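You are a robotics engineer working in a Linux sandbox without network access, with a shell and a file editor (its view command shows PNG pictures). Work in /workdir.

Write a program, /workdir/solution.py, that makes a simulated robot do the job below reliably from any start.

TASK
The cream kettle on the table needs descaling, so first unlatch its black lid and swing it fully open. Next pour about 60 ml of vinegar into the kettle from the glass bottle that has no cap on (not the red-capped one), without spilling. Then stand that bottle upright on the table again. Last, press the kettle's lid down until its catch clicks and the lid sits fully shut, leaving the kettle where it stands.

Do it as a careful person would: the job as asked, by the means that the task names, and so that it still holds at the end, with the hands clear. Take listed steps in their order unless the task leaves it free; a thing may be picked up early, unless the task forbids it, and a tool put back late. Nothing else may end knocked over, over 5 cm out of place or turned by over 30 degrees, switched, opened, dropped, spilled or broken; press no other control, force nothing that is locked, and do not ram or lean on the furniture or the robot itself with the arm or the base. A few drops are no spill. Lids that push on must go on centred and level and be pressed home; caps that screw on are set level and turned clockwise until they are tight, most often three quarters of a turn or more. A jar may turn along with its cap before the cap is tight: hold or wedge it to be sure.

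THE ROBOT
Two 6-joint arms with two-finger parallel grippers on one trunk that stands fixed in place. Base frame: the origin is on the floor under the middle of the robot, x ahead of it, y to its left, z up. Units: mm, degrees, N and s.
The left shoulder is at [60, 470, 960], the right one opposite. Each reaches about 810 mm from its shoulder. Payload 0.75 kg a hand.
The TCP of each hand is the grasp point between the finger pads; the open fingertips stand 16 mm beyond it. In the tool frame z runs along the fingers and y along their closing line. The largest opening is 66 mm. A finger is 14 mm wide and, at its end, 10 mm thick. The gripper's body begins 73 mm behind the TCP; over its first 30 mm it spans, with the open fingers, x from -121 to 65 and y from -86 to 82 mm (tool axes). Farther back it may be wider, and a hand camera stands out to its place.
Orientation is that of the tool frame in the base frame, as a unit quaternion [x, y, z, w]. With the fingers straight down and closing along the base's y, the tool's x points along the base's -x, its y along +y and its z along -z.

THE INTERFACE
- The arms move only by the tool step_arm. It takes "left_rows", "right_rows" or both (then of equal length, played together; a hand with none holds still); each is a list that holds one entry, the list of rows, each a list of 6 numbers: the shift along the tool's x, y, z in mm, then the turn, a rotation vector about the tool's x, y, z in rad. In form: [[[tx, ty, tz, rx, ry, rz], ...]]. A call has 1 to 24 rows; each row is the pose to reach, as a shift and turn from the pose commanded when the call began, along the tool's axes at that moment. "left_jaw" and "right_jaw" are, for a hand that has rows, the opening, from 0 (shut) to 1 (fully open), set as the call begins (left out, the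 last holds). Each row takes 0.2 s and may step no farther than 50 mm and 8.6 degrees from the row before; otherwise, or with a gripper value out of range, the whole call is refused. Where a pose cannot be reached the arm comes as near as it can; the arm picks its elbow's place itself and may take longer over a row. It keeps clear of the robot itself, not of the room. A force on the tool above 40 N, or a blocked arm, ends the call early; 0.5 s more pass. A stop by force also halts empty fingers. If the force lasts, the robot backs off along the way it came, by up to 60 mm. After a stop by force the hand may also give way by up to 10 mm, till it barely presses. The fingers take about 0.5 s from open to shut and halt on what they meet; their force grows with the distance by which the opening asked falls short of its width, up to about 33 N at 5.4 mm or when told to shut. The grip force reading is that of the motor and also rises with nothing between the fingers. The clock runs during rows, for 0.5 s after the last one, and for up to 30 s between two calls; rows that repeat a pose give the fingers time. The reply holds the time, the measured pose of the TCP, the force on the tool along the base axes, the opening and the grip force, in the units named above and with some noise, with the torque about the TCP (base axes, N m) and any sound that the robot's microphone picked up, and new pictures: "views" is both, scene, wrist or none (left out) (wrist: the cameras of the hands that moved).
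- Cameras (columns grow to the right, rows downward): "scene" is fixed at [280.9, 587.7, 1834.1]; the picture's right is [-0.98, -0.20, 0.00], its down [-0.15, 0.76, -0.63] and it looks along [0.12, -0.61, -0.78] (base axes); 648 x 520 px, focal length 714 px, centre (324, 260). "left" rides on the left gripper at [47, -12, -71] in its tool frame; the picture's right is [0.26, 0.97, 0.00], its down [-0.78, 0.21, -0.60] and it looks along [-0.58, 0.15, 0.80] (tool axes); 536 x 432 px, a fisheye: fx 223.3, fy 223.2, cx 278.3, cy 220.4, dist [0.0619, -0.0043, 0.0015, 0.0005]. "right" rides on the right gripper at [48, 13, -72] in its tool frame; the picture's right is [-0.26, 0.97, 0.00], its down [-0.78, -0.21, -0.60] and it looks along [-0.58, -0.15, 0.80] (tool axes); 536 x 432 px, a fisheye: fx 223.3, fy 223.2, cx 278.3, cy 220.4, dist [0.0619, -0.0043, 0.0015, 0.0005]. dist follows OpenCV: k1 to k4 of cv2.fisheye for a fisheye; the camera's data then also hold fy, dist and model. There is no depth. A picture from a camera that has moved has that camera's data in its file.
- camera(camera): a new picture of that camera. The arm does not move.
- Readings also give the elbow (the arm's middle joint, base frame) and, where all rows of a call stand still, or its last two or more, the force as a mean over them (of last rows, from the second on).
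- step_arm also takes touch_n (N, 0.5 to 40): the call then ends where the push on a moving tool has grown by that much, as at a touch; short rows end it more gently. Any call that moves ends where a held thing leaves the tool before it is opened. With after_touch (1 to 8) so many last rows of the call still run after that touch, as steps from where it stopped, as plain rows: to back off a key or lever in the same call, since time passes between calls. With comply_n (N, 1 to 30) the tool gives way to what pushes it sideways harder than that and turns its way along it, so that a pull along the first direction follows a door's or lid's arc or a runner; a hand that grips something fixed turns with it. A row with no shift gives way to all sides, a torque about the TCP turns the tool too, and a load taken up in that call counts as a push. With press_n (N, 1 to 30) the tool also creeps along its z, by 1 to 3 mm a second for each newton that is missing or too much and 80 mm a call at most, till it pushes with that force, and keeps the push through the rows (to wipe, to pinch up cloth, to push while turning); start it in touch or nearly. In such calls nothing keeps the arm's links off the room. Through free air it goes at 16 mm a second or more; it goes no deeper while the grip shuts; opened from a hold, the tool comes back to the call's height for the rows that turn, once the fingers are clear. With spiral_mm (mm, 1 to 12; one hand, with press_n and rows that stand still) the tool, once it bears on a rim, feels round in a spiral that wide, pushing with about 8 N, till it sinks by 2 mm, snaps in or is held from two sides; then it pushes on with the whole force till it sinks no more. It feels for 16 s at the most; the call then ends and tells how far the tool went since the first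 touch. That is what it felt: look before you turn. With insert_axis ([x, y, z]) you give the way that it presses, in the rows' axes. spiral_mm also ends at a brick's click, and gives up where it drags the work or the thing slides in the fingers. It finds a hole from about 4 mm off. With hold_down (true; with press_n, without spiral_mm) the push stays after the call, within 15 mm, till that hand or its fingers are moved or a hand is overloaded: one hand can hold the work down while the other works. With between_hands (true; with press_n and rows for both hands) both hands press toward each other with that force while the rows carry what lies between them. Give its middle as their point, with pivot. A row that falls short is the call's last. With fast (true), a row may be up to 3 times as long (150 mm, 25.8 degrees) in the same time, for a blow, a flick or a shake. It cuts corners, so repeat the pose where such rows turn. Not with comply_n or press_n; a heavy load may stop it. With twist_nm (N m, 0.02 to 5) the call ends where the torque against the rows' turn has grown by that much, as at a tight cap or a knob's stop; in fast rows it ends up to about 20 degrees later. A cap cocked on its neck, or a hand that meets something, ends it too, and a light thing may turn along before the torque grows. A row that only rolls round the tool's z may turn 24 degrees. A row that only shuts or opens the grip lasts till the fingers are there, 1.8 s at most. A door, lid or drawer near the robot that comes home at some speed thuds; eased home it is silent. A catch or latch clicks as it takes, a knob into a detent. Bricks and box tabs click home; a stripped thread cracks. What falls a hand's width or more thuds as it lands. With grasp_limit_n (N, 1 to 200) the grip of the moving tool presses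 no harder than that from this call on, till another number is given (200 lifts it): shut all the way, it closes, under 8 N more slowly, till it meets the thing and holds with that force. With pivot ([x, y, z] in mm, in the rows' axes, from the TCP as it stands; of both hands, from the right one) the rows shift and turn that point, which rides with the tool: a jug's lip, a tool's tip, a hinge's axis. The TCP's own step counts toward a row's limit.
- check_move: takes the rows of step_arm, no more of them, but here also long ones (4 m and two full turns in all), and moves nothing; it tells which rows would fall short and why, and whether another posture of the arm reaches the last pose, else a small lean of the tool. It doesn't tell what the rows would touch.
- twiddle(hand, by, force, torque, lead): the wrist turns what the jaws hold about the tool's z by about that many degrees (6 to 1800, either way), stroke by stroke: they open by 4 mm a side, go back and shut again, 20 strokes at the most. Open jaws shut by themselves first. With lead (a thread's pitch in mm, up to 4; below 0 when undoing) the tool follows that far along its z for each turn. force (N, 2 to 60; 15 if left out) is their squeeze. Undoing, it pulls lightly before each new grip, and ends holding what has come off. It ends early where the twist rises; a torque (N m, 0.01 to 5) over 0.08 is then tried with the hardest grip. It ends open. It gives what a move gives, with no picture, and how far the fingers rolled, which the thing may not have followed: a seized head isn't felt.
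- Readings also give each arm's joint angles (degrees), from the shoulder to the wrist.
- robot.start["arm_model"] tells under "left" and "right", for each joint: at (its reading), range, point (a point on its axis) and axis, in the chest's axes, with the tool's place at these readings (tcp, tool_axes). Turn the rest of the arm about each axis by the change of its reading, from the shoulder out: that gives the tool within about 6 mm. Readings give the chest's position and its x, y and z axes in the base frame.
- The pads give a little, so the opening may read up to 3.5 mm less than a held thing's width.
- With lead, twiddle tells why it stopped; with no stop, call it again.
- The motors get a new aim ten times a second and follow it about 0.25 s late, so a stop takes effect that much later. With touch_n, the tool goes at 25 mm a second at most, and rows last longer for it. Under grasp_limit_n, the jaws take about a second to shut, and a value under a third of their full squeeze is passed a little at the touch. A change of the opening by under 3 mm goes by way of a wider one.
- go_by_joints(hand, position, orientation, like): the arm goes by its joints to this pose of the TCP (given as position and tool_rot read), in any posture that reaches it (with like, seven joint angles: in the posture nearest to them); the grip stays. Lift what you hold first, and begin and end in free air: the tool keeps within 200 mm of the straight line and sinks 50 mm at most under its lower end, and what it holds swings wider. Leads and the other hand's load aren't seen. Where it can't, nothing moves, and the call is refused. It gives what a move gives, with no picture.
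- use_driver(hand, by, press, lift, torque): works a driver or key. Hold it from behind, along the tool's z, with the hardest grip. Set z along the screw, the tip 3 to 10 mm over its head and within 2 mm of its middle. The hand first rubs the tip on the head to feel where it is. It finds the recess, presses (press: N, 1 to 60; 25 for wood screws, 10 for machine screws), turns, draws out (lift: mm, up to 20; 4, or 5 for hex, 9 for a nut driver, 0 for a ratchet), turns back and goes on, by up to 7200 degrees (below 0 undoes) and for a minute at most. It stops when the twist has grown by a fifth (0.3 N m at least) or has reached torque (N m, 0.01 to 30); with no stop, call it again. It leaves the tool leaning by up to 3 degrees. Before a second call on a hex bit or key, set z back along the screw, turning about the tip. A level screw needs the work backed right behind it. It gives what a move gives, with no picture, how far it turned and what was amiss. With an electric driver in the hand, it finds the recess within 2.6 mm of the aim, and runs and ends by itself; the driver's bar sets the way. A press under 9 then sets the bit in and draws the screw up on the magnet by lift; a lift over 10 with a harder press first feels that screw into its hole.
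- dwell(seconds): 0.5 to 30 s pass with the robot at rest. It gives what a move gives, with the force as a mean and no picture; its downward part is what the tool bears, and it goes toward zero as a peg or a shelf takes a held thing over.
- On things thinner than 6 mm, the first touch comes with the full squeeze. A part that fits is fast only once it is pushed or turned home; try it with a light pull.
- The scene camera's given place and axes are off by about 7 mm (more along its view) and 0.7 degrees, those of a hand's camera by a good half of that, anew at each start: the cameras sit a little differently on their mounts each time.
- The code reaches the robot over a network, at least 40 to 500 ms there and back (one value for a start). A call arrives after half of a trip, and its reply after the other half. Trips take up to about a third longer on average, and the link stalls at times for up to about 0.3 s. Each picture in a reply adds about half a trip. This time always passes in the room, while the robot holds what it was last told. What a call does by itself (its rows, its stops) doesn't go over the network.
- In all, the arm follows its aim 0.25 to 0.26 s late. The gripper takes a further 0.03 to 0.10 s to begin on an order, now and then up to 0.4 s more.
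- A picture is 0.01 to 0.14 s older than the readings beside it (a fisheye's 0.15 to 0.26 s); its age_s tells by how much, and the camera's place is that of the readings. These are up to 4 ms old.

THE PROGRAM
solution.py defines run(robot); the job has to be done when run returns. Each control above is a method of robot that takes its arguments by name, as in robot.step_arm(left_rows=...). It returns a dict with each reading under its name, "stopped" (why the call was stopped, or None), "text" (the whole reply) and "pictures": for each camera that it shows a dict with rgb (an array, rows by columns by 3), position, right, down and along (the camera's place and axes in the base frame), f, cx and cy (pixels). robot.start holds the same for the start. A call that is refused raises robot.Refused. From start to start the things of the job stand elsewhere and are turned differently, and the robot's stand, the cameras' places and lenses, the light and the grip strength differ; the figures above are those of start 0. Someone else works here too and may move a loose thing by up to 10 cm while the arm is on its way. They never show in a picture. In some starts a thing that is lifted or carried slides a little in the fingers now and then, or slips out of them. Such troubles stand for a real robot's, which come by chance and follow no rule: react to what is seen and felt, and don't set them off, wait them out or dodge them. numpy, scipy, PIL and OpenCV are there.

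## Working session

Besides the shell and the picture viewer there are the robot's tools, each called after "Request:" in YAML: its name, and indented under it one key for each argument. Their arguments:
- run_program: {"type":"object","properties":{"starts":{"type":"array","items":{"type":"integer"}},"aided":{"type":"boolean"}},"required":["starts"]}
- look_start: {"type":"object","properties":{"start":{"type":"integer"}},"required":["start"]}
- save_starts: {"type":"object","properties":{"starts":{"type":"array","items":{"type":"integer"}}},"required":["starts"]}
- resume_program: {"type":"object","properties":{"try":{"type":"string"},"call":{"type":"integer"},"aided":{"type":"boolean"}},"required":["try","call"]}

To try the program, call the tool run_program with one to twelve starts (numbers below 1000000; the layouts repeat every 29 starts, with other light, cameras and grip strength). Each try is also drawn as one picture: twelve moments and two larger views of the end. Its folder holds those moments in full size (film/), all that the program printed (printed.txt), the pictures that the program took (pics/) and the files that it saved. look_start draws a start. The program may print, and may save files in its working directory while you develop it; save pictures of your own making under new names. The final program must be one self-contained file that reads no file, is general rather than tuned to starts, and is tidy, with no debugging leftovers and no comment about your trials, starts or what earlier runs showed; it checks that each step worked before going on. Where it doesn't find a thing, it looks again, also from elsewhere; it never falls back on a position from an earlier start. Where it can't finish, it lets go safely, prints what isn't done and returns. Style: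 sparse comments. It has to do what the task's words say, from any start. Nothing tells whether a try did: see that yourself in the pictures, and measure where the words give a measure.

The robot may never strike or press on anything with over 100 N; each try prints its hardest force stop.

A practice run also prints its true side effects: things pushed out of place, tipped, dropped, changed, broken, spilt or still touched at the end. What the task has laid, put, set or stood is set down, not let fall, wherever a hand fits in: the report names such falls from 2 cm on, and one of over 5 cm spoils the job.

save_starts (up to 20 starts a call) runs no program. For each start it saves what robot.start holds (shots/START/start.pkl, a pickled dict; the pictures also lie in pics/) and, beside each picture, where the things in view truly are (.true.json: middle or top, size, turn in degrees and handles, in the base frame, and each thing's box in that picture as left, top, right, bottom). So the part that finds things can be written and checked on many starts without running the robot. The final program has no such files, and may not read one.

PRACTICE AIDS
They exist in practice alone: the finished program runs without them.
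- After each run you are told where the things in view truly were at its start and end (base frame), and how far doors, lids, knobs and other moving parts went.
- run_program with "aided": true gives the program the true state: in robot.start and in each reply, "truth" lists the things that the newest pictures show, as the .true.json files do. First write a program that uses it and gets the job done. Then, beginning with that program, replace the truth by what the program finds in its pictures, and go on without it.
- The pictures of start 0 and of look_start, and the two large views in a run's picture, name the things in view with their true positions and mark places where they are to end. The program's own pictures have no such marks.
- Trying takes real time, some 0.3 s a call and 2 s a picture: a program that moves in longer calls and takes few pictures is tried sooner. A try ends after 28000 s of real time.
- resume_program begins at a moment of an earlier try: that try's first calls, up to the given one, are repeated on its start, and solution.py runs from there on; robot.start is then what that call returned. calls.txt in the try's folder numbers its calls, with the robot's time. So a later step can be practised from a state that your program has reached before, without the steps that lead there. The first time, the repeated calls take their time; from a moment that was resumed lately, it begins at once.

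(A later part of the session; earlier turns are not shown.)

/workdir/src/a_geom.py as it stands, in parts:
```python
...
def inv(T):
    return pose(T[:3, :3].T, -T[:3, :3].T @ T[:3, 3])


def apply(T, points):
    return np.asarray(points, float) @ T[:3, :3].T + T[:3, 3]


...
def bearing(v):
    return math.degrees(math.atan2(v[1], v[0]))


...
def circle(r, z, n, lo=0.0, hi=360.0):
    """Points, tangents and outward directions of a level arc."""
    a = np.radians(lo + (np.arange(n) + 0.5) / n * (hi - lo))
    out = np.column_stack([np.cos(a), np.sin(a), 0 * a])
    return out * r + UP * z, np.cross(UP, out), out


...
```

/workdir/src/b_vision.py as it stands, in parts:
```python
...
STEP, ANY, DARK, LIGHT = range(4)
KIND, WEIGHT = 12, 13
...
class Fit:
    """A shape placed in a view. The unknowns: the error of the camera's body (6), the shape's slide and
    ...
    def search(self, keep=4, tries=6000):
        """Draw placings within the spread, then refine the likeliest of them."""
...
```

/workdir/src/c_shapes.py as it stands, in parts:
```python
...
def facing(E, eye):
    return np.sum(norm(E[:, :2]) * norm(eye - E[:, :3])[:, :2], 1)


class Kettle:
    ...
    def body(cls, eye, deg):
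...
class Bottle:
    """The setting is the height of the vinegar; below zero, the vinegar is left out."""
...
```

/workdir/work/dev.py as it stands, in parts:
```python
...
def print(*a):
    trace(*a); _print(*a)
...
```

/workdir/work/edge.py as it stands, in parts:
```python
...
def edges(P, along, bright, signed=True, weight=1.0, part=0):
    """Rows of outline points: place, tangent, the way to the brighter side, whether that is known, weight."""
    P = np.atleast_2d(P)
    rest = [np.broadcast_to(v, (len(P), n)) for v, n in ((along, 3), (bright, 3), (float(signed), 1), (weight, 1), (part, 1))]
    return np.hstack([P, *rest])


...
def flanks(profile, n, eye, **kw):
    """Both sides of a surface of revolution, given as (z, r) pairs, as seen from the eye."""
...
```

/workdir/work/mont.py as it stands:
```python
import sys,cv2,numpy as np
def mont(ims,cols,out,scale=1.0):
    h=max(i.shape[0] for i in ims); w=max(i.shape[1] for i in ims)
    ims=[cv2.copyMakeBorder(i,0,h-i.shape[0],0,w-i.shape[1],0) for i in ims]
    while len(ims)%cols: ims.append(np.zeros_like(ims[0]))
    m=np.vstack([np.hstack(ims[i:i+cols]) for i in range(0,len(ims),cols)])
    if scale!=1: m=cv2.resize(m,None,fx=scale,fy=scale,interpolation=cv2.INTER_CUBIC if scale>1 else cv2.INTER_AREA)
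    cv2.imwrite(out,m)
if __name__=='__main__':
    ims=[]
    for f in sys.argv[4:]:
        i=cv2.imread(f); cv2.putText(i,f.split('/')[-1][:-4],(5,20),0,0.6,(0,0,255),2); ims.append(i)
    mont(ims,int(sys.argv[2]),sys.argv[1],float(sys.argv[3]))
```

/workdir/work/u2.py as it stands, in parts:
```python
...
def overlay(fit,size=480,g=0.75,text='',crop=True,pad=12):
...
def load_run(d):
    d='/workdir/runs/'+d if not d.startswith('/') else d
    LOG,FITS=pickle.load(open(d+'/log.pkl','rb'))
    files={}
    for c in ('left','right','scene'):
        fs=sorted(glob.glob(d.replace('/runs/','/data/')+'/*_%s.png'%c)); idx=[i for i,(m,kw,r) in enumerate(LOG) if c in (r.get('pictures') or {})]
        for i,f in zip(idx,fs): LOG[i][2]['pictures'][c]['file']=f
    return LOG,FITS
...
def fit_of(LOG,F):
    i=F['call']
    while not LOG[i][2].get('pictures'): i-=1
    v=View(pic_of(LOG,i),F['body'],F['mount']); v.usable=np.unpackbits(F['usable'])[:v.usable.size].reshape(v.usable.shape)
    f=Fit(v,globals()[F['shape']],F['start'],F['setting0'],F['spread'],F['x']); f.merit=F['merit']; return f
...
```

View /workdir/work/v4.jpg

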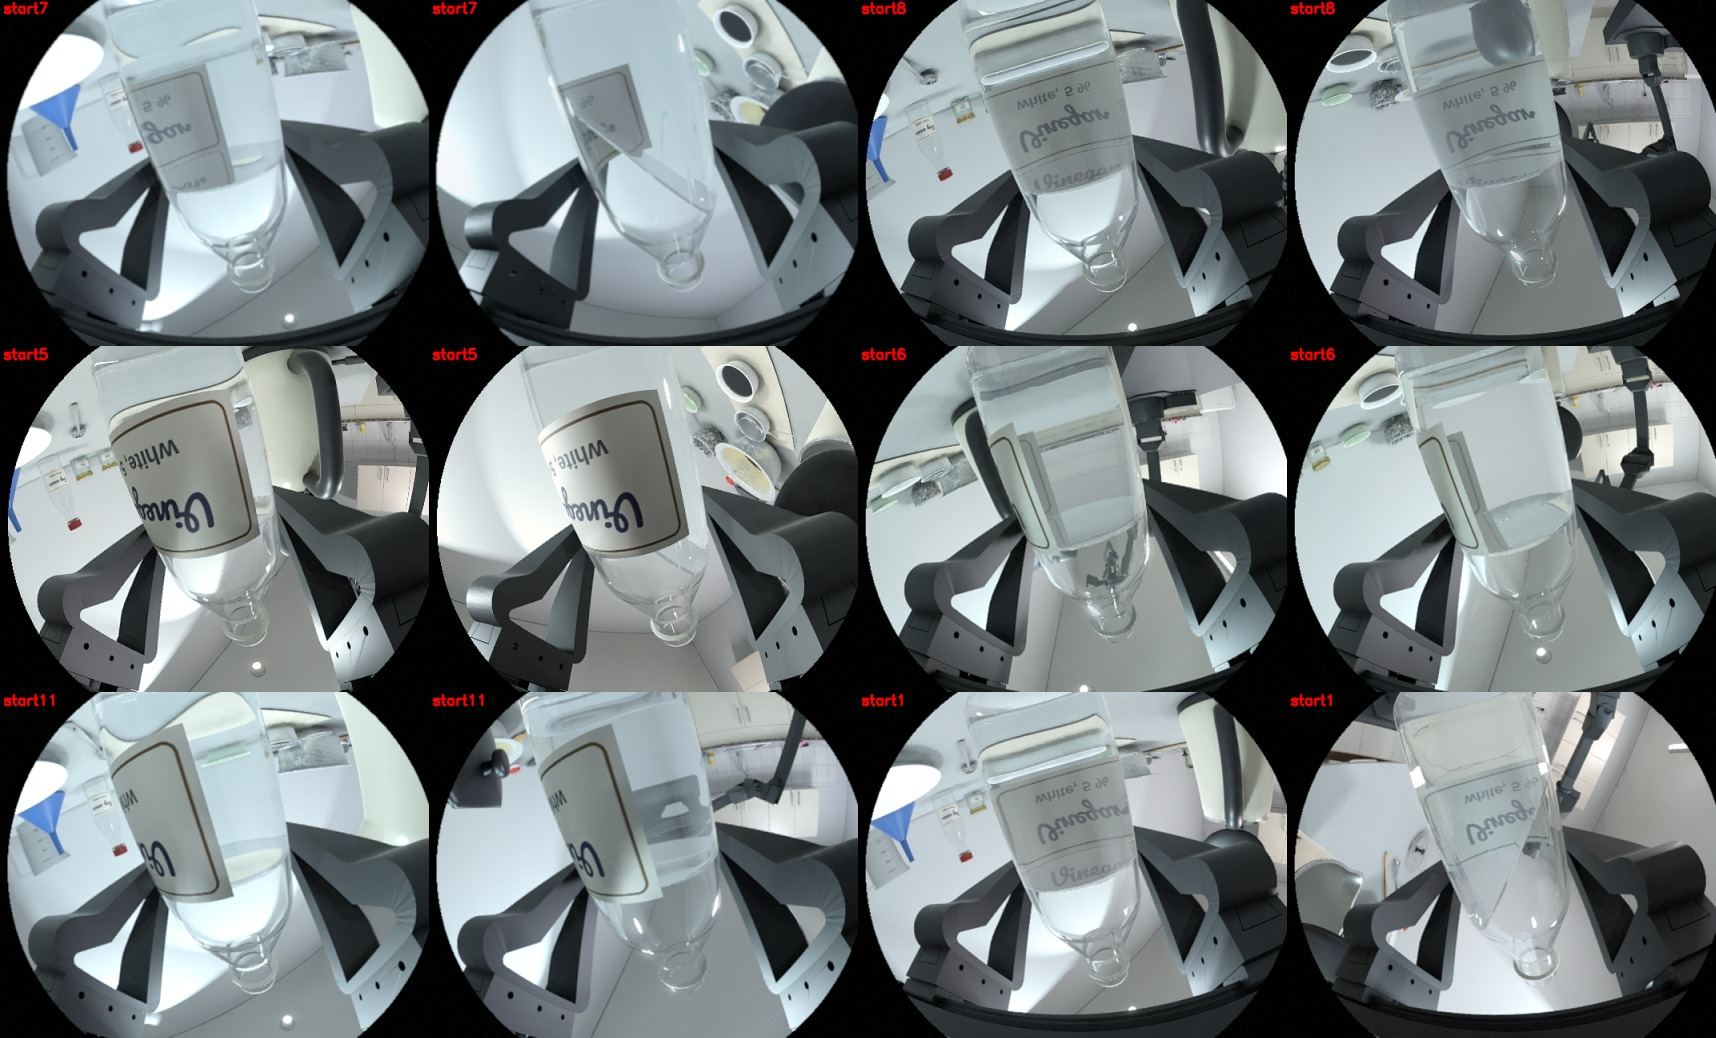

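```bash
cd /workdir/work; cat > t_slid.py <<'E'
from u2 import *
class Held(Bottle):
    W=3
    @classmethod
    def outline(cls, eye, level):
        sides = flanks(cls.wall[:5], 20, eye, kind=ANY, weight=0.7)
        ring = edges(*circle(15.4, cls.Z, 28)[:2], kind=ANY, weight=cls.W)
        ring[:, WEIGHT] *= facing(ring, eye) > -0.3
        return np.vstack([sides,ring])
runs=sys.argv[1:]
for run in runs:
    LOG,FITS=load_run(run); Fs=[F for F in FITS if F['tag']=='load']; print(run)
    seen=set(); Fs=[F for F in Fs if not (F['call'] in seen or seen.add(F['call']))]
    for shape,W,Z in ((Bottle,0,0),(Held,1.5,166.8),(Held,3,166.8),(Held,3,164.5)):
        Held.W,Held.Z=W,Z
        load=inv(Fs[0]['body'])@Fs[0]['start']; load0=load; out=[]
        for F in Fs:
            v=fit_of(LOG,F).view
            f=Fit(v,shape,v.body@load,-1,[6,0,4,0,5,0,0,0,0,0]).search(tries=2000); load=f.held
            e=apply(load,[0,0,85])-apply(load0,[0,0,85]); a=math.degrees(math.atan2(load[2,2],-load[0,2])-math.atan2(load0[2,2],-load0[0,2]))
            out.append('%.0f,%.0f,%.0f'%(e[0],e[2],a))
        print('  ',W,Z,' '.join(out),'m %.2f'%f.merit)
E
python3 t_slid.py 017_start7 017_start6 017_start11 017_start1 017_start8 017_start5 015_start1 015_start4
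```

```text
017_start7
   0 0 0,-1,-0 1,-1,-0 -1,-1,-0 -4,1,-0 -3,1,-0 1,1,1 2,1,1 -1,5,1 -5,5,2 -6,4,4 -8,4,5 0,6,1 -0,6,2 2,5,2 2,6,1 2,6,1 6,3,2 7,3,3 6,3,3 6,3,3 7,6,4 9,7,0 m 0.35
   1.5 166.8 6,-1,-2 7,-1,-2 2,-2,-3 2,2,-2 2,1,-2 3,1,1 3,1,1 0,5,1 0,5,0 7,2,1 9,1,1 10,6,-2 8,5,-1 12,3,1 12,5,-2 10,5,-1 12,3,1 12,2,1 12,3,0 8,2,-1 8,4,1 7,5,-2 m 0.34
   3 166.8 6,-1,-2 7,-1,-2 -0,-2,-2 1,1,-2 1,1,-2 3,1,1 3,1,1 1,5,0 5,4,-1 9,2,1 9,2,1 11,5,-2 9,5,-1 12,2,1 4,6,0 5,6,-0 11,3,0 12,3,0 12,3,0 4,2,0 -2,4,4 -5,6,2 m 0.41
   3 164.5 2,1,8 4,-1,-2 -4,-3,-2 -9,2,3 -10,2,3 -11,1,4 0,1,1 5,3,-0 5,3,-1 7,1,1 6,1,1 8,5,-2 7,4,-1 10,2,0 9,3,-0 8,5,-1 10,4,-1 10,2,0 10,2,0 2,1,0 -5,4,4 -7,6,2 m 0.42
017_start6
   0 0 3,-1,-0 6,-1,-1 1,1,1 -1,1,0 -1,0,1 -1,-0,1 -0,0,0 -0,-0,1 3,-0,1 2,-1,1 -0,-1,1 5,-1,-0 m 0.42
   1.5 166.8 5,-1,-0 6,-2,-1 8,-1,-1 10,-1,-2 12,-1,-2 13,-1,-3 13,-1,-3 13,-1,-2 13,-1,-3 13,-1,-3 13,-1,-2 9,-2,-1 m 0.54
   3 166.8 7,-1,-1 6,-2,-1 11,-1,-2 12,-1,-2 13,-1,-2 13,-1,-3 14,-1,-3 13,-2,-2 13,-1,-3 13,-1,-3 13,-1,-3 9,-2,-2 m 0.59
   3 164.5 6,-2,-1 10,-2,-2 11,-2,-3 11,-2,-3 11,-2,-3 11,-2,-3 11,-2,-3 10,-2,-3 11,-2,-3 11,-2,-3 11,-2,-3 10,-2,-2 m 0.57
017_start11
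   0 0 5,-1,-0 7,0,-1 12,-2,-0 14,-2,-1 15,-2,-1 15,-2,-1 15,-2,-1 15,-2,-1 15,-2,-1 15,-2,-1 16,-2,-2 16,-1,-1 17,-1,-2 17,-1,-2 m 0.35
   1.5 166.8 5,1,-2 13,-2,-1 16,-2,-2 15,-2,-1 16,-2,-1 16,-2,-1 15,-2,-1 15,-2,-1 15,-2,-1 17,-2,-2 17,-2,-2 19,-1,-2 19,-0,-3 18,-1,-2 m 0.39
   3 166.8 1,-0,-2 11,0,-2 16,-2,-2 15,-2,-1 16,-2,-1 16,-2,-2 15,-2,-1 15,-2,-1 15,-2,-1 17,-2,-2 17,-2,-2 19,-1,-3 19,-1,-3 18,-1,-2 m 0.44
   3 164.5 4,0,-2 14,-2,-2 15,-3,-2 13,-3,-1 13,-3,-1 14,-3,-2 13,-3,-1 13,-3,-1 13,-3,-2 14,-2,-2 15,-2,-2 18,-1,-2 17,-1,-3 16,-2,-2 m 0.45
017_start1
   0 0 -1,-1,-1 -0,-1,-1 0,-1,-1 -1,-1,-0 1,-0,-1 -1,-1,-0 -1,-1,-0 1,-1,-1 2,-2,-1 -1,-1,-0 2,-1,-1 2,-2,-1 2,-1,-1 0,-2,-0 m 0.36
   1.5 166.8 1,-1,-2 4,-1,-2 2,-1,-1 3,-1,-2 5,-0,-3 5,-2,-2 4,-1,-2 4,-0,-2 4,-2,-2 4,-1,-1 4,-1,-2 4,-2,-1 4,-2,-1 1,-2,-1 m 0.36
   3 166.8 -7,-2,-1 4,-1,-2 3,-1,-1 0,-1,-1 5,-0,-3 6,-2,-2 5,-1,-2 5,-0,-2 6,-2,-2 4,-1,-2 4,-1,-2 5,-2,-2 5,-2,-2 1,-2,-1 m 0.39
   3 164.5 -0,-1,-2 4,-2,-2 2,-1,-2 3,-1,-2 3,-1,-3 4,-2,-2 2,-1,-2 3,-1,-2 4,-2,-2 2,-1,-2 2,-1,-2 3,-2,-2 3,-2,-2 -5,-3,-3 m 0.40
017_start8
   0 0 4,1,-1 10,1,-1 17,3,2 20,0,4 19,1,4 20,-1,5 19,-0,4 19,-1,5 20,-2,7 21,-1,6 19,-0,6 32,2,6 33,2,6 m 0.35
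   1.5 166.8 6,0,-1 13,1,-2 19,3,2 20,0,4 20,0,4 20,0,4 20,-0,4 20,-1,4 21,-1,6 21,-1,7 20,-2,7 33,2,6 33,2,6 m 0.38
   3 166.8 7,0,-2 13,1,-2 20,-1,4 20,0,4 20,0,4 20,0,4 20,-0,4 20,-1,4 21,-1,6 21,-1,7 20,-2,7 33,2,6 33,2,7 m 0.45
   3 164.5 9,-0,-3 12,1,-2 17,2,2 17,2,2 18,1,3 18,-1,5 18,-0,4 17,1,3 18,-1,6 18,-2,7 18,-2,7 31,2,6 31,2,6 m 0.46
017_start5
   0 0 1,1,-1 7,-1,-1 7,-1,-1 7,-1,-1 5,1,-2 6,2,-3 6,0,-2 5,1,-2 6,2,-3 8,1,-6 7,3,-7 10,1,-6 8,3,-6 6,4,-6 10,8,-4 12,8,-5 11,8,-4 10,13,-8 14,15,-9 17,16,-10 17,16,-10 17,16,-10 15,18,-10 m 0.48
   1.5 166.8 2,1,-2 7,1,-4 8,2,-3 9,1,-3 9,1,-3 9,1,-3 8,0,-2 10,1,-3 9,1,-3 10,1,-7 9,3,-8 11,1,-6 11,2,-6 13,3,-6 14,8,-6 14,8,-6 12,10,-7 14,14,-10 15,15,-10 18,16,-10 19,16,-10 19,16,-11 19,17,-11 m 0.48
   3 166.8 -5,0,-2 -6,0,-2 -7,1,-2 -5,-1,-1 8,1,-3 9,1,-3 8,1,-3 10,1,-3 9,1,-3 6,1,-3 9,3,-8 11,1,-6 12,2,-6 12,4,-8 14,8,-6 14,8,-6 14,10,-7 15,14,-10 15,15,-10 19,16,-10 19,16,-10 19,17,-11 19,17,-11 m 0.53
   3 164.5 -8,0,-2 -8,0,-2 -9,0,-2 6,1,-3 7,1,-3 7,1,-3 7,0,-3 8,1,-3 6,2,-4 7,2,-9 8,2,-8 7,4,-10 10,3,-7 10,4,-8 12,8,-6 12,8,-6 12,9,-6 13,13,-11 13,14,-10 14,19,-13 14,19,-13 13,21,-15 16,18,-13 m 0.55
015_start1
   0 0 -2,-1,-0 1,-1,-1 1,-1,-1 1,-1,-1 3,-1,-2 3,-2,-1 1,-1,-1 2,-2,-1 2,-2,-1 1,-1,-1 1,-1,-1 2,-2,-1 3,-2,-1 5,-2,-1 0,-1,-1 m 0.39
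   1.5 166.8 1,-1,-1 5,-2,-2 3,-2,-1 0,-1,-1 5,-1,-2 5,-2,-2 3,-1,-1 5,-1,-2 5,-2,-1 3,-2,-1 4,-1,-2 5,-2,-1 4,-2,-1 5,-2,-1 1,-1,-1 m 0.38
   3 166.8 1,-1,-2 7,-2,-2 3,-1,-1 6,-1,-2 7,-2,-2 7,-2,-2 3,-1,-1 6,-2,-2 6,-2,-2 3,-2,-1 5,-1,-2 5,-2,-2 5,-2,-1 5,-2,-1 1,-1,-1 m 0.41
   3 164.5 0,-1,-2 5,-2,-3 2,-1,-3 4,-1,-3 4,-1,-3 5,-2,-3 2,-2,-2 3,-1,-2 5,-2,-2 2,-2,-1 2,-2,-2 5,-2,-2 5,-3,-2 5,-3,-2 1,-2,-2 m 0.38
015_start4
   0 0 -0,0,-0 0,0,-0 1,0,-0 0,1,0 1,1,-1 2,0,-1 -3,1,1 -1,1,0 -4,5,2 -5,3,4 0,3,4 2,3,3 6,2,2 7,2,2 5,2,2 m 0.37
   1.5 166.8 1,-0,-1 5,-1,-2 8,-1,-2 4,1,-1 7,1,-2 6,1,-2 7,-0,-1 3,1,-1 5,4,2 7,1,1 6,2,2 -2,6,6 6,2,2 9,2,1 8,2,1 m 0.41
   3 166.8 -4,-1,-1 5,-0,-2 8,-1,-2 4,1,-1 7,1,-2 7,2,-3 6,-0,-1 2,1,-0 5,4,2 8,1,0 9,2,1 11,3,-1 11,1,1 11,1,1 -1,1,1 m 0.43
   3 164.5 -7,-2,-1 4,-0,-2 6,-1,-2 3,1,-1 5,1,-2 1,2,1 4,0,-1 1,0,-1 2,3,3 6,1,1 6,2,1 9,3,-1 9,2,0 9,1,1 16,5,4 m 0.41
```

```bash
cd /workdir/work; cat > t_slid.py <<'E'
from u2 import *
class Held(Bottle):
    W=1; ZS=(38,82)
    @classmethod
    def outline(cls, eye, level):
        near=bearing(eye)
        label=[edges(*circle(r,z,10,near+a-50,near+a+50)[:2],kind=ANY,weight=cls.W) for z in cls.ZS for a,r in ((0,28.4),(180,cls.RB))]
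        return np.vstack([Bottle.outline(eye,-1)]+label)
runs=sys.argv[1:]; ims=[]
for run in runs:
    LOG,FITS=load_run(run); Fs=[F for F in FITS if F['tag']=='load']; print(run)
    seen=set(); Fs=[F for F in Fs if not (F['call'] in seen or seen.add(F['call']))]
    for shape,W,ZS,RB in ((Held,1,(38,),28),(Held,1,(38,82),28)):
        Held.W,Held.ZS,Held.RB=W,ZS,RB
        load=inv(Fs[0]['body'])@Fs[0]['start']; load0=load; out=[]
        for k,F in enumerate(Fs):
            v=fit_of(LOG,F).view
            f=Fit(v,shape,v.body@load,-1,[6,0,3,0,3,0,0,0,0,0]).search(tries=4000); load=f.held
            e=apply(load,[0,0,85])-apply(load0,[0,0,85]); a=math.degrees(math.atan2(load[2,2],-load[0,2])-math.atan2(load0[2,2],-load0[0,2]))
            out.append('%.0f,%.0f,%.0f'%(e[0],e[2],a))
            if len(ZS)==2 and k in (0,len(Fs)-1): ims.append(overlay(f,400,crop=False,text=run[4:]+' '+out[-1]))
        print('  ',W,ZS,' '.join(out),'m %.2f'%f.merit)
cv2.imwrite('v4.jpg',np.vstack([np.hstack(ims[i:i+4]) for i in range(0,len(ims),4)]),[1,92])
E
python3 t_slid.py 017_start7 017_start6 017_start11 017_start1 017_start8 017_start5 015_start1 015_start4
```

```text
017_start7
   1 (38,) -1,-1,0 -1,-1,0 -1,-1,0 0,-1,0 1,1,-1 -1,1,2 -1,1,2 2,3,2 -6,6,2 -12,5,5 -11,5,5 -4,7,3 -4,6,3 -17,8,6 -5,8,5 -5,8,4 -10,6,6 -13,6,7 -13,6,6 -15,5,4 -12,7,6 -11,6,7 m 0.34
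   1 (38, 82) -1,-1,0 -1,-1,0 -3,-0,-1 -4,0,0 -4,1,-0 -10,6,0 -9,4,1 -6,6,3 -6,6,2 -12,5,5 -11,5,5 4,4,2 4,5,0 7,3,3 8,2,2 4,6,0 -10,6,6 -13,6,7 -13,6,6 -17,3,6 -17,5,8 -11,8,6 m 0.27
017_start6
   1 (38,) -11,1,3 -8,1,2 5,-0,-1 -0,1,1 -10,1,2 7,-0,1 6,-1,-0 -9,1,2 -4,0,2 6,-1,-0 6,-1,-0 -6,-0,2 m 0.37
   1 (38, 82) -10,6,-2 -8,4,-1 -5,1,1 -5,2,1 -5,2,1 8,-1,-1 7,-1,-1 -7,1,1 -5,-0,2 6,-1,-0 6,-1,-0 7,-1,-1 m 0.36
017_start11
   1 (38,) -1,-0,1 2,0,0 6,-2,1 2,-0,2 2,-1,3 1,-2,2 2,-0,2 2,-2,2 1,-3,2 3,0,2 14,-1,1 1,-0,2 -0,0,2 0,0,2 m 0.29
   1 (38, 82) -1,1,-1 -5,5,-2 -4,5,-2 2,0,1 13,-1,1 2,-0,2 2,0,1 13,-2,1 1,-2,2 3,0,2 15,-1,0 1,0,2 0,1,1 3,-2,2 m 0.30
017_start1
   1 (38,) -2,-1,0 -2,-1,0 -2,-1,-0 -2,-1,0 -2,-1,0 -2,-1,-0 -1,-1,-0 -2,-0,-1 -2,-1,-0 -2,-1,0 -2,-1,-0 -2,-1,-0 -1,-1,-0 -1,-1,-1 m 0.42
   1 (38, 82) -1,0,-1 -1,0,-1 -1,0,-1 -2,-1,0 -2,-1,0 -2,-1,-0 -2,-1,-0 -2,-1,0 -2,-1,-0 -2,-1,0 -2,-1,-0 -2,-1,-0 -2,-1,-0 -2,-2,-0 m 0.43
017_start8
   1 (38,) -1,0,1 -1,1,3 4,1,9 6,2,8 5,1,8 5,2,8 2,2,9 4,1,9 -2,5,11 2,1,11 5,-0,12 11,5,12 17,5,11 m 0.26
   1 (38, 82) -0,2,-1 1,4,-1 8,6,3 7,5,4 7,5,5 7,5,5 7,7,3 5,4,7 5,3,9 3,2,10 5,2,11 15,7,13 17,6,12 m 0.27
017_start5
   1 (38,) -2,2,-1 -2,1,-1 -2,2,-1 -2,1,-1 -2,2,-0 -2,2,-1 -2,1,-1 -1,2,-0 -1,1,0 -0,1,-5 -0,3,-6 1,2,-5 1,4,-4 1,4,-5 3,8,-2 3,8,-2 4,9,-2 6,13,-6 7,15,-8 2,20,-7 2,20,-7 2,21,-8 2,20,-7 m 0.39
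   1 (38, 82) -2,1,-1 -2,1,-1 -2,2,-0 -2,1,-1 -2,2,-0 -2,1,-1 -2,1,-1 -1,2,-0 -1,1,-1 -0,3,-6 -0,3,-6 1,3,-6 1,4,-5 1,5,-5 7,10,-5 7,10,-5 7,10,-5 7,14,-7 8,17,-9 14,18,-10 14,18,-10 14,18,-10 14,18,-10 m 0.48
015_start1
   1 (38,) -1,-1,-0 -0,-1,-0 -1,-1,-1 -1,-1,-0 -1,-1,-0 -1,-2,-0 -4,-3,6 -2,-2,1 -1,-2,-0 -4,-3,6 -4,-2,5 -2,-2,1 -1,-2,0 -1,-2,0 -1,-1,-0 m 0.46
   1 (38, 82) -0,-1,-1 -0,0,-2 -0,-0,-1 -1,-1,-1 -1,-1,-0 -1,-1,-0 -1,-1,-0 -1,-1,-0 -1,-2,-0 -1,-1,0 -1,-1,-0 -1,-2,0 -1,-2,0 -1,-2,0 -1,-1,-0 m 0.46
015_start4
   1 (38,) -2,0,0 -3,0,1 -3,0,1 -2,1,1 -3,2,3 -3,2,3 -3,1,2 -3,1,2 -2,2,3 -2,2,3 6,2,2 6,2,2 -4,4,5 -4,4,5 -4,4,4 m 0.46
   1 (38, 82) -1,1,-1 -2,0,0 -2,0,0 -2,1,1 -3,2,3 -3,2,3 -3,2,3 -3,1,1 -2,2,3 -2,2,3 -0,3,4 0,3,4 1,3,4 1,3,4 1,3,3 m 0.43
```

View /workdir/work/v4.jpg

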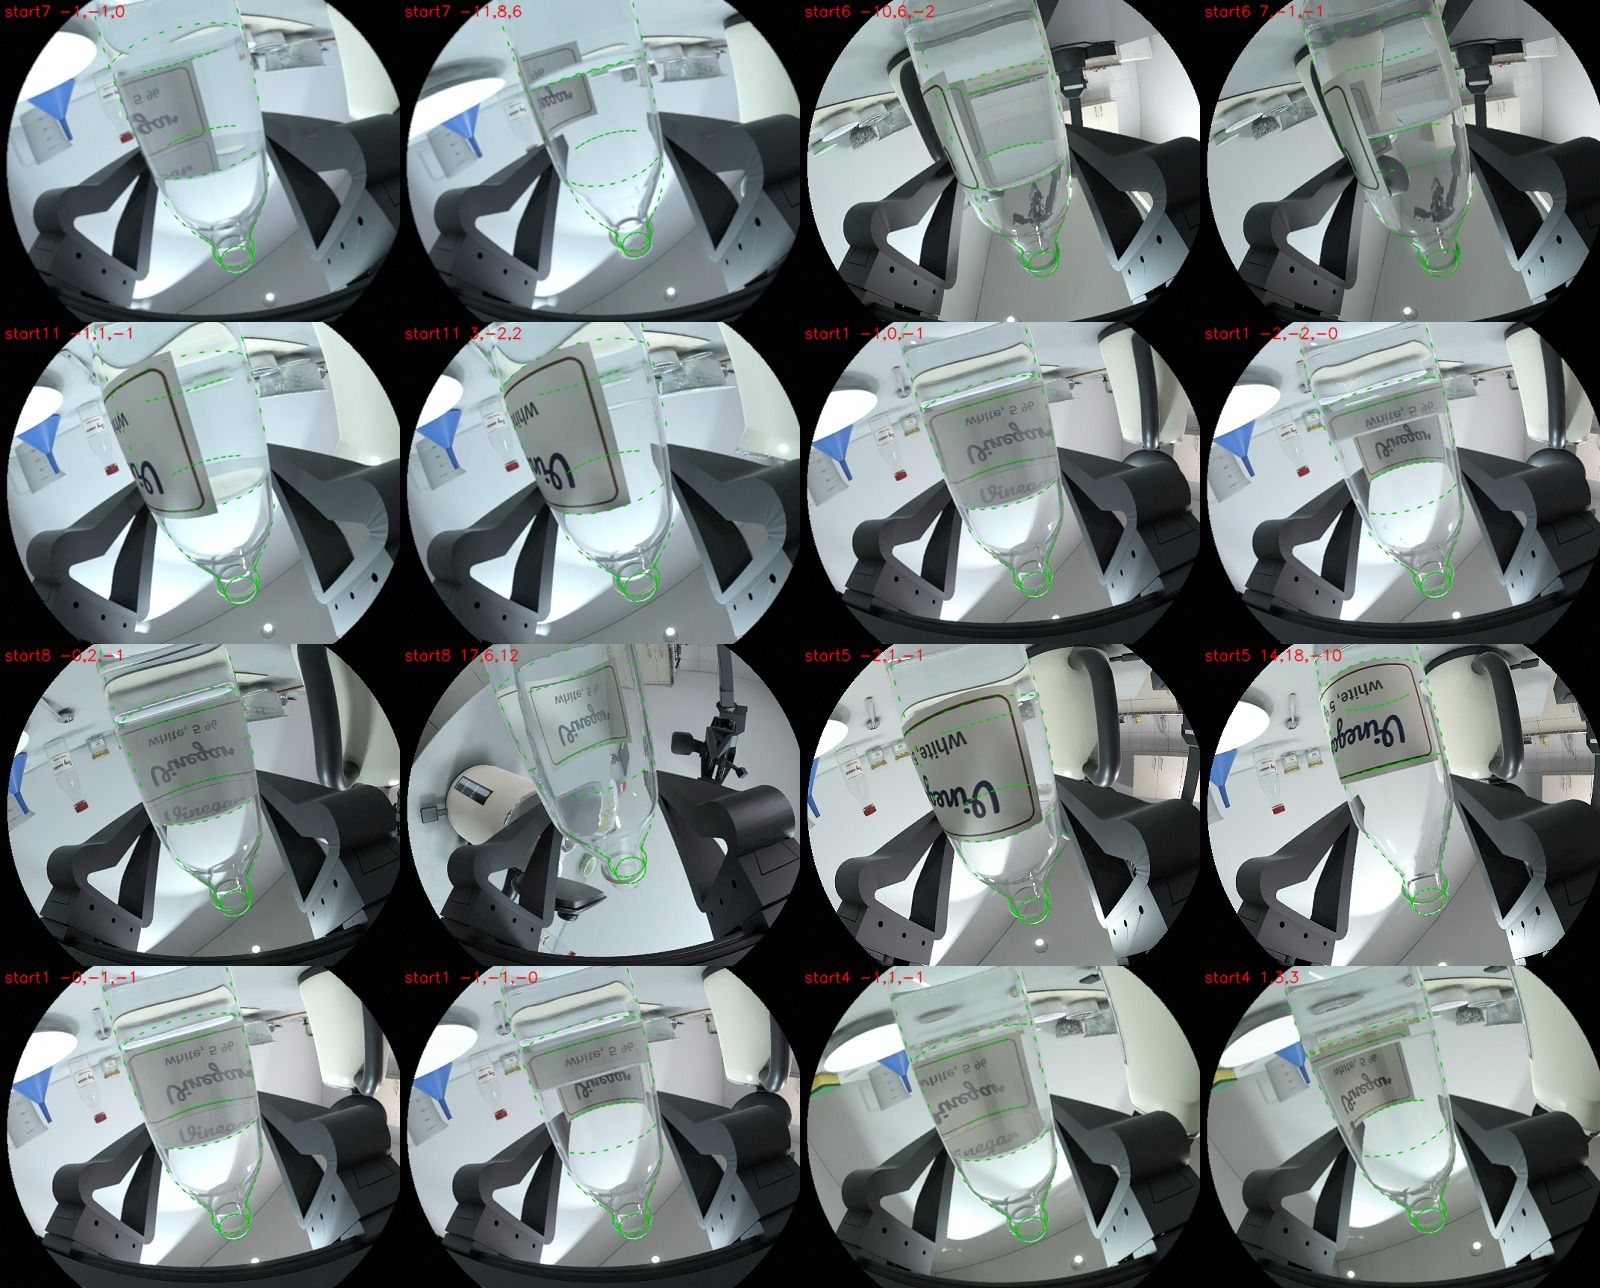

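```bash
cd /workdir/work; cat > t_slid.py <<'E'
from u2 import *
class Held(Bottle):
    W=2
    @classmethod
    def outline(cls, eye, level):
        sides = flanks(cls.wall[:5], 26, eye, kind=ANY, weight=0.7)
        ring = edges(*circle(15.4, 166.8, 28)[:2], kind=ANY, weight=cls.W)
        ring[:, WEIGHT] *= facing(ring, eye) > -0.3
        return np.vstack([sides,ring])
runs=sys.argv[1:]; ims=[]
for run in runs:
    LOG,FITS=load_run(run); Fs=[F for F in FITS if F['tag']=='load']; print(run)
    seen=set(); Fs=[F for F in Fs if not (F['call'] in seen or seen.add(F['call']))]
    for shape in (Bottle,Held):
        load=inv(Fs[0]['body'])@Fs[0]['start']; load0=load; out=[]
        for k,F in enumerate(Fs):
            v=fit_of(LOG,F).view
            f=Fit(v,shape,v.body@load,-1,[6,1,3,1,3,1,0,0,0,0]).search(tries=4000); load=f.held
            e=apply(load,[0,0,85])-apply(load0,[0,0,85]); a=math.degrees(math.atan2(load[2,2],-load[0,2])-math.atan2(load0[2,2],-load0[0,2]))
            out.append('%.0f,%.0f,%.0f'%(e[0],e[2],a))
            if shape is Held and k in (0,len(Fs)-1): ims.append(overlay(f,400,crop=False,text=run[4:]+' '+out[-1]))
        print('  ',shape.__name__[0],' '.join(out),'m %.2f'%f.merit, 'y %.1f'%e[1], 'side %.1f %.1f'%(np.degrees(load[1,2]),np.degrees(load0[1,2])))
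cv2.imwrite('v4.jpg',np.vstack([np.hstack(ims[i:i+4]) for i in range(0,len(ims),4)]),[1,92])
E
python3 t_slid.py 017_start7 017_start6 017_start11 017_start1 017_start8 017_start5 015_start1 015_start4
```

```text
017_start7
   B 2,-2,-0 2,-2,-0 -0,-1,-0 -2,0,0 2,1,0 2,1,1 1,1,1 3,3,2 4,5,1 5,2,2 5,2,2 5,6,0 8,6,1 8,3,2 8,3,2 8,6,1 6,5,2 6,4,2 5,5,2 9,3,1 12,6,2 11,7,-0 m 0.37 y 0.2 side 0.6 -0.0
   H 3,-2,-1 7,-1,-2 5,-2,-3 10,-0,-3 10,1,-4 10,1,-2 10,1,-2 15,2,-2 15,3,-3 14,2,-1 13,2,-1 17,6,-4 18,5,-4 18,3,-2 18,5,-4 18,5,-4 19,4,-3 19,3,-2 18,3,-2 18,3,-3 16,5,-2 21,8,-4 m 0.49 y 0.1 side 1.0 -0.0
017_start6
   B 2,-1,-0 2,-1,-0 3,-1,-0 4,-0,-1 3,-1,-0 3,-1,-1 2,-1,-0 3,-1,-0 3,-1,-1 5,-1,-1 4,-1,-1 4,-1,-1 m 0.48 y -0.5 side 0.9 0.9
   H 6,-1,-1 8,-1,-2 9,-0,-2 9,-0,-2 9,-1,-2 8,-1,-2 9,-1,-2 8,-1,-2 9,-0,-2 10,-1,-2 10,-0,-2 9,-1,-2 m 0.62 y -0.6 side 1.0 0.9
017_start11
   B 4,-1,1 7,-1,0 9,-1,-0 7,-1,-0 8,-1,-0 8,-1,-0 10,-1,-1 9,-1,-0 8,-1,-0 8,-1,-0 9,-1,-1 10,-1,-0 10,-1,-1 8,-1,-0 m 0.40 y -0.7 side 0.6 0.6
   H 4,-0,-1 13,-1,-2 14,-1,-2 13,-1,-2 13,-1,-2 13,-1,-2 13,-1,-1 13,-1,-2 12,-1,-1 13,-1,-2 14,-1,-2 13,-0,-1 13,-1,-1 13,-1,-1 m 0.47 y -0.7 side 0.4 0.6
017_start1
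   B -0,-1,-0 2,-2,-1 2,-2,-0 4,-2,-1 4,-1,-1 7,-2,-2 8,-2,-2 9,-1,-3 8,-2,-2 10,-2,-3 10,-1,-3 8,-2,-2 8,-2,-2 5,-2,-2 m 0.43 y 0.8 side 0.8 0.1
   H 4,-1,-2 12,-4,-1 11,-2,-2 11,-1,-3 11,-1,-3 11,-2,-3 11,-2,-3 11,-1,-4 11,-2,-3 11,-2,-3 10,-1,-4 11,-2,-3 10,-2,-3 8,-2,-2 m 0.48 y 0.8 side 0.7 0.1
017_start8
   B 1,1,0 2,1,1 12,1,5 13,1,5 13,1,5 18,1,4 16,2,4 14,1,5 17,1,6 17,1,6 17,-0,7 29,3,5 29,2,6 m 0.44 y -0.8 side -0.9 0.1
   H 5,1,-1 9,2,-2 18,3,2 19,1,4 18,1,4 20,1,3 18,2,3 19,1,4 20,0,5 20,1,5 20,-1,6 31,3,4 31,3,5 m 0.62 y -0.8 side -0.7 0.1
017_start5
   B 1,0,-0 5,-1,-1 5,-0,-1 5,-0,-1 5,0,-1 8,-0,-2 8,-0,-2 5,1,-2 5,0,-1 3,1,-6 3,3,-6 2,3,-6 5,3,-5 4,4,-6 11,9,-5 11,9,-5 10,9,-5 12,12,-7 13,15,-10 16,17,-10 15,17,-10 16,17,-10 14,18,-10 m 0.52 y -0.1 side -0.3 -0.5
   H 4,0,-1 8,-1,-2 9,-0,-2 9,-0,-2 7,1,-3 10,-0,-2 9,-0,-2 12,1,-4 14,-0,-3 13,2,-9 15,3,-10 14,3,-9 16,4,-9 18,5,-10 18,9,-8 17,9,-8 19,11,-10 19,14,-12 17,16,-12 19,17,-12 19,17,-11 19,17,-12 20,17,-12 m 0.56 y -0.2 side 0.1 -0.5
015_start1
   B 0,-1,-0 4,-2,-1 4,-2,-1 5,-2,-1 6,-2,-1 7,-2,-2 4,-2,-1 4,-2,-1 7,-2,-2 4,-2,-1 5,-2,-2 7,-2,-2 7,-2,-2 7,-2,-2 2,-1,-1 m 0.40 y 0.6 side -0.1 -0.4
   H 4,-2,-2 8,-2,-2 9,-2,-3 11,-2,-3 12,-2,-4 12,-2,-3 12,-3,-3 11,-2,-3 11,-2,-3 12,-3,-3 11,-1,-3 12,-2,-3 11,-2,-3 12,-2,-3 10,-1,-4 m 0.44 y 0.8 side 0.1 -0.4
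015_start4
   B 0,-0,0 2,-1,-0 -2,-0,1 -2,0,2 -1,0,0 -1,2,0 -3,0,2 -2,0,1 -0,3,2 -3,2,4 2,2,4 2,4,3 1,2,4 -2,4,3 2,2,3 m 0.40 y 0.5 side -0.1 0.2
   H 3,-0,-1 8,-1,-2 9,-1,-2 5,-0,-0 3,0,-1 11,0,-2 11,-1,-2 5,-0,-1 4,3,1 8,1,1 8,1,2 16,1,-0 16,0,0 15,0,1 11,1,1 m 0.44 y 0.7 side 0.3 0.2
```

```bash
cd /workdir/work; cat > t_slid.py <<'E'
from u2 import *
class Held(Bottle):
    W=2
    @classmethod
    def outline(cls, eye, level):
        sides = flanks(cls.wall[:5], 26, eye, kind=ANY, weight=0.7)
        ring = edges(*circle(cls.R, cls.Z, 28)[:2], kind=ANY, weight=cls.W)
        ring[:, WEIGHT] *= facing(ring, eye) > -0.3
        return np.vstack([sides,ring])
runs=sys.argv[1:]; ims=[]
for run in runs:
    LOG,FITS=load_run(run); Fs=[F for F in FITS if F['tag']=='load']; print(run)
    seen=set(); Fs=[F for F in Fs if not (F['call'] in seen or seen.add(F['call']))]
    for R,Z in ((16.2,166.8),(16.2,164),(17,165)):
        Held.R,Held.Z=R,Z
        load=inv(Fs[0]['body'])@Fs[0]['start']; load0=load; out=[]
        for k,F in enumerate(Fs):
            v=fit_of(LOG,F).view
            f=Fit(v,Held,v.body@load,-1,[6,1,3,1,3,1,0,0,0,0]).search(tries=3000); load=f.held
            e=apply(load,[0,0,85])-apply(load0,[0,0,85]); a=math.degrees(math.atan2(load[2,2],-load[0,2])-math.atan2(load0[2,2],-load0[0,2]))
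            out.append('%.0f,%.0f,%.0f'%(e[0],e[2],a))
            if Z==164 and k in (3,): ims.append(cv2.resize(overlay(f,1072,crop=False,text=run[4:]+' '+out[-1])[400:864,400:864],(400,400)))
        print('  ',R,Z,' '.join(out),'m %.2f'%f.merit)
cv2.imwrite('v4.jpg',np.vstack([np.hstack(ims[i:i+4]) for i in range(0,len(ims),4)]),[1,92])
E
python3 t_slid.py 017_start7 017_start6 017_start11 017_start1 017_start8 017_start5 015_start1 015_start4
```

```text
017_start7
   16.2 166.8 3,-2,-1 3,-2,-0 4,-1,-1 6,-1,-0 6,-0,-2 6,1,0 5,1,0 10,3,0 11,4,-1 9,2,1 8,2,1 5,7,1 4,6,2 9,3,2 5,7,1 4,6,2 9,3,3 10,3,2 13,3,1 14,3,-0 13,5,-0 16,8,-2 m 0.49
   16.2 164 3,-2,-1 3,-2,-1 3,-2,-2 3,-0,-2 3,0,-2 3,1,0 3,1,0 8,2,-0 7,3,-1 7,2,1 7,2,1 5,6,-0 1,5,2 10,2,1 10,4,-1 11,4,-1 12,3,0 11,3,0 11,3,0 12,2,-0 9,4,0 13,7,-1 m 0.50
   17 165 1,-1,0 0,-1,1 -0,-1,-0 -0,0,-0 -0,1,-0 -0,2,2 -1,1,2 4,3,2 3,4,1 4,2,3 3,2,3 6,5,1 7,5,1 8,3,3 7,4,1 7,5,1 8,3,3 8,3,3 7,3,3 8,4,1 9,5,1 10,7,1 m 0.52
017_start6
   16.2 166.8 3,-1,0 4,-1,-0 5,-0,-1 6,-0,-1 3,-0,-0 3,-0,-0 4,-0,-1 3,-0,-0 3,-0,-0 5,-0,-1 5,-0,-1 4,-0,-0 m 0.62
   16.2 164 2,-1,-0 3,-1,-1 3,-1,-1 3,-1,-1 1,-1,-0 1,-1,-1 3,-1,-1 1,-1,-0 1,-1,-0 3,-1,-1 3,-1,-1 2,-1,-1 m 0.60
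   17 165 -2,-0,1 0,-0,1 -0,-1,1 -1,-0,1 -3,-0,1 -3,-0,1 -1,-0,1 -3,-0,1 -3,-0,1 -1,-0,1 -0,-0,1 -3,-0,1 m 0.60
017_start11
   16.2 166.8 6,-1,0 9,-1,-0 10,-1,-0 7,-1,0 8,-1,0 9,-1,-0 7,-1,0 8,-1,0 8,-1,0 8,-1,0 9,-1,0 10,-0,0 10,-0,0 9,-1,0 m 0.49
   16.2 164 5,0,-2 7,-1,-1 7,-2,-0 5,-2,0 6,-2,0 7,-1,-0 5,-2,0 5,-2,0 7,-1,-0 6,-1,0 7,-1,-0 9,-1,-0 8,-1,-0 9,-1,-0 m 0.49
   17 165 4,-1,1 4,-1,1 3,-1,1 1,-1,2 2,-1,2 3,-1,1 1,-1,2 1,-1,2 3,-1,1 2,-1,2 3,-1,2 5,-1,1 4,-1,2 5,-1,1 m 0.53
017_start1
   16.2 166.8 2,-1,-1 5,-2,-1 5,-1,-1 5,-1,-1 7,-1,-2 7,-2,-1 5,-1,-1 6,-1,-2 6,-2,-1 6,-1,-1 6,-1,-2 6,-2,-1 6,-2,-1 4,-2,-1 m 0.50
   16.2 164 3,-1,-2 5,-2,-2 3,-2,-1 3,-2,-1 4,-1,-2 5,-2,-2 4,-2,-1 4,-1,-2 4,-2,-2 4,-2,-1 4,-1,-2 5,-2,-2 5,-2,-2 4,-1,-3 m 0.51
   17 165 1,-1,-0 1,-2,-0 -0,-1,1 -2,-1,1 -0,-1,0 1,-2,-0 -0,-1,0 0,-1,0 0,-2,0 -1,-1,0 -0,-1,0 1,-2,0 0,-2,0 1,-1,-1 m 0.53
017_start8
   16.2 166.8 3,1,-0 6,2,0 14,1,5 14,1,5 15,1,5 15,2,5 13,3,5 14,1,6 15,1,7 15,1,7 15,0,8 27,3,6 27,2,7 m 0.64
   16.2 164 5,1,-2 6,2,-1 13,1,5 13,1,5 13,1,5 12,1,5 12,2,5 13,1,5 13,1,7 12,1,7 13,-0,8 25,3,6 24,3,6 m 0.64
   17 165 2,1,0 3,1,1 9,2,7 9,2,7 10,2,7 8,2,7 8,3,7 8,2,7 9,2,8 8,3,9 8,1,10 21,4,8 20,3,9 m 0.68
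017_start5
   16.2 166.8 4,0,-1 8,-0,-1 10,0,-2 8,-0,-1 8,2,-3 9,-0,-1 9,-0,-2 9,1,-2 9,-0,-1 9,2,-7 10,3,-8 11,2,-7 11,3,-6 13,5,-8 14,9,-6 14,9,-6 13,11,-7 16,15,-10 15,16,-11 18,17,-10 18,17,-11 19,17,-11 19,17,-11 m 0.62
   16.2 164 7,-1,-2 7,-1,-2 8,-0,-2 8,-1,-2 6,1,-3 7,-1,-2 9,-1,-2 7,1,-3 8,-0,-1 8,2,-8 8,2,-8 9,2,-7 11,3,-7 11,4,-8 12,9,-6 11,9,-6 12,9,-6 13,14,-10 13,15,-11 17,17,-11 18,17,-12 18,17,-12 17,17,-11 m 0.60
   17 165 3,0,-0 4,-0,-0 4,0,-0 4,0,-1 3,1,-1 3,-0,0 4,0,-1 2,2,-1 3,1,-0 4,2,-6 4,3,-7 6,2,-6 7,4,-5 7,4,-6 9,9,-4 9,9,-4 9,10,-5 11,12,-7 12,15,-9 15,17,-10 15,17,-10 16,17,-10 15,17,-9 m 0.63
015_start1
   16.2 166.8 2,-1,-1 6,-2,-1 6,-2,-1 6,-2,-1 6,-1,-1 7,-2,-1 4,-2,-0 6,-1,-1 6,-2,-1 5,-2,-1 6,-1,-1 7,-2,-2 8,-2,-2 8,-2,-2 4,-2,-1 m 0.48
   16.2 164 4,-2,-2 6,-2,-2 5,-2,-2 4,-2,-2 4,-2,-2 5,-2,-2 5,-2,-2 4,-2,-2 5,-2,-2 5,-2,-2 4,-2,-2 6,-2,-2 6,-2,-2 6,-2,-2 5,-2,-2 m 0.48
   17 165 1,-1,-0 1,-2,-0 1,-2,0 -1,-2,1 0,-1,0 1,-2,0 1,-2,0 0,-1,0 0,-2,0 0,-1,0 0,-1,0 2,-2,-0 2,-2,-0 2,-2,-0 2,-2,-0 m 0.50
015_start4
   16.2 166.8 3,-1,-0 5,-1,-1 6,-1,-1 4,0,0 -1,1,1 5,1,-1 7,-0,-0 4,0,0 10,2,-0 8,1,2 6,2,3 12,1,1 11,1,2 10,1,2 7,1,3 m 0.46
   16.2 164 4,-1,-1 5,-1,-2 4,-1,-1 5,-0,-1 3,0,-1 6,1,-2 5,-0,-1 5,-0,-1 8,1,0 5,1,1 7,2,2 10,2,0 7,4,-1 6,4,-1 8,1,1 m 0.43
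   17 165 1,-0,0 2,-1,0 2,-1,0 1,0,1 2,1,0 2,2,-1 1,0,1 0,0,1 4,3,1 2,1,3 3,2,4 6,2,3 6,2,3 4,2,4 5,2,3 m 0.47
```

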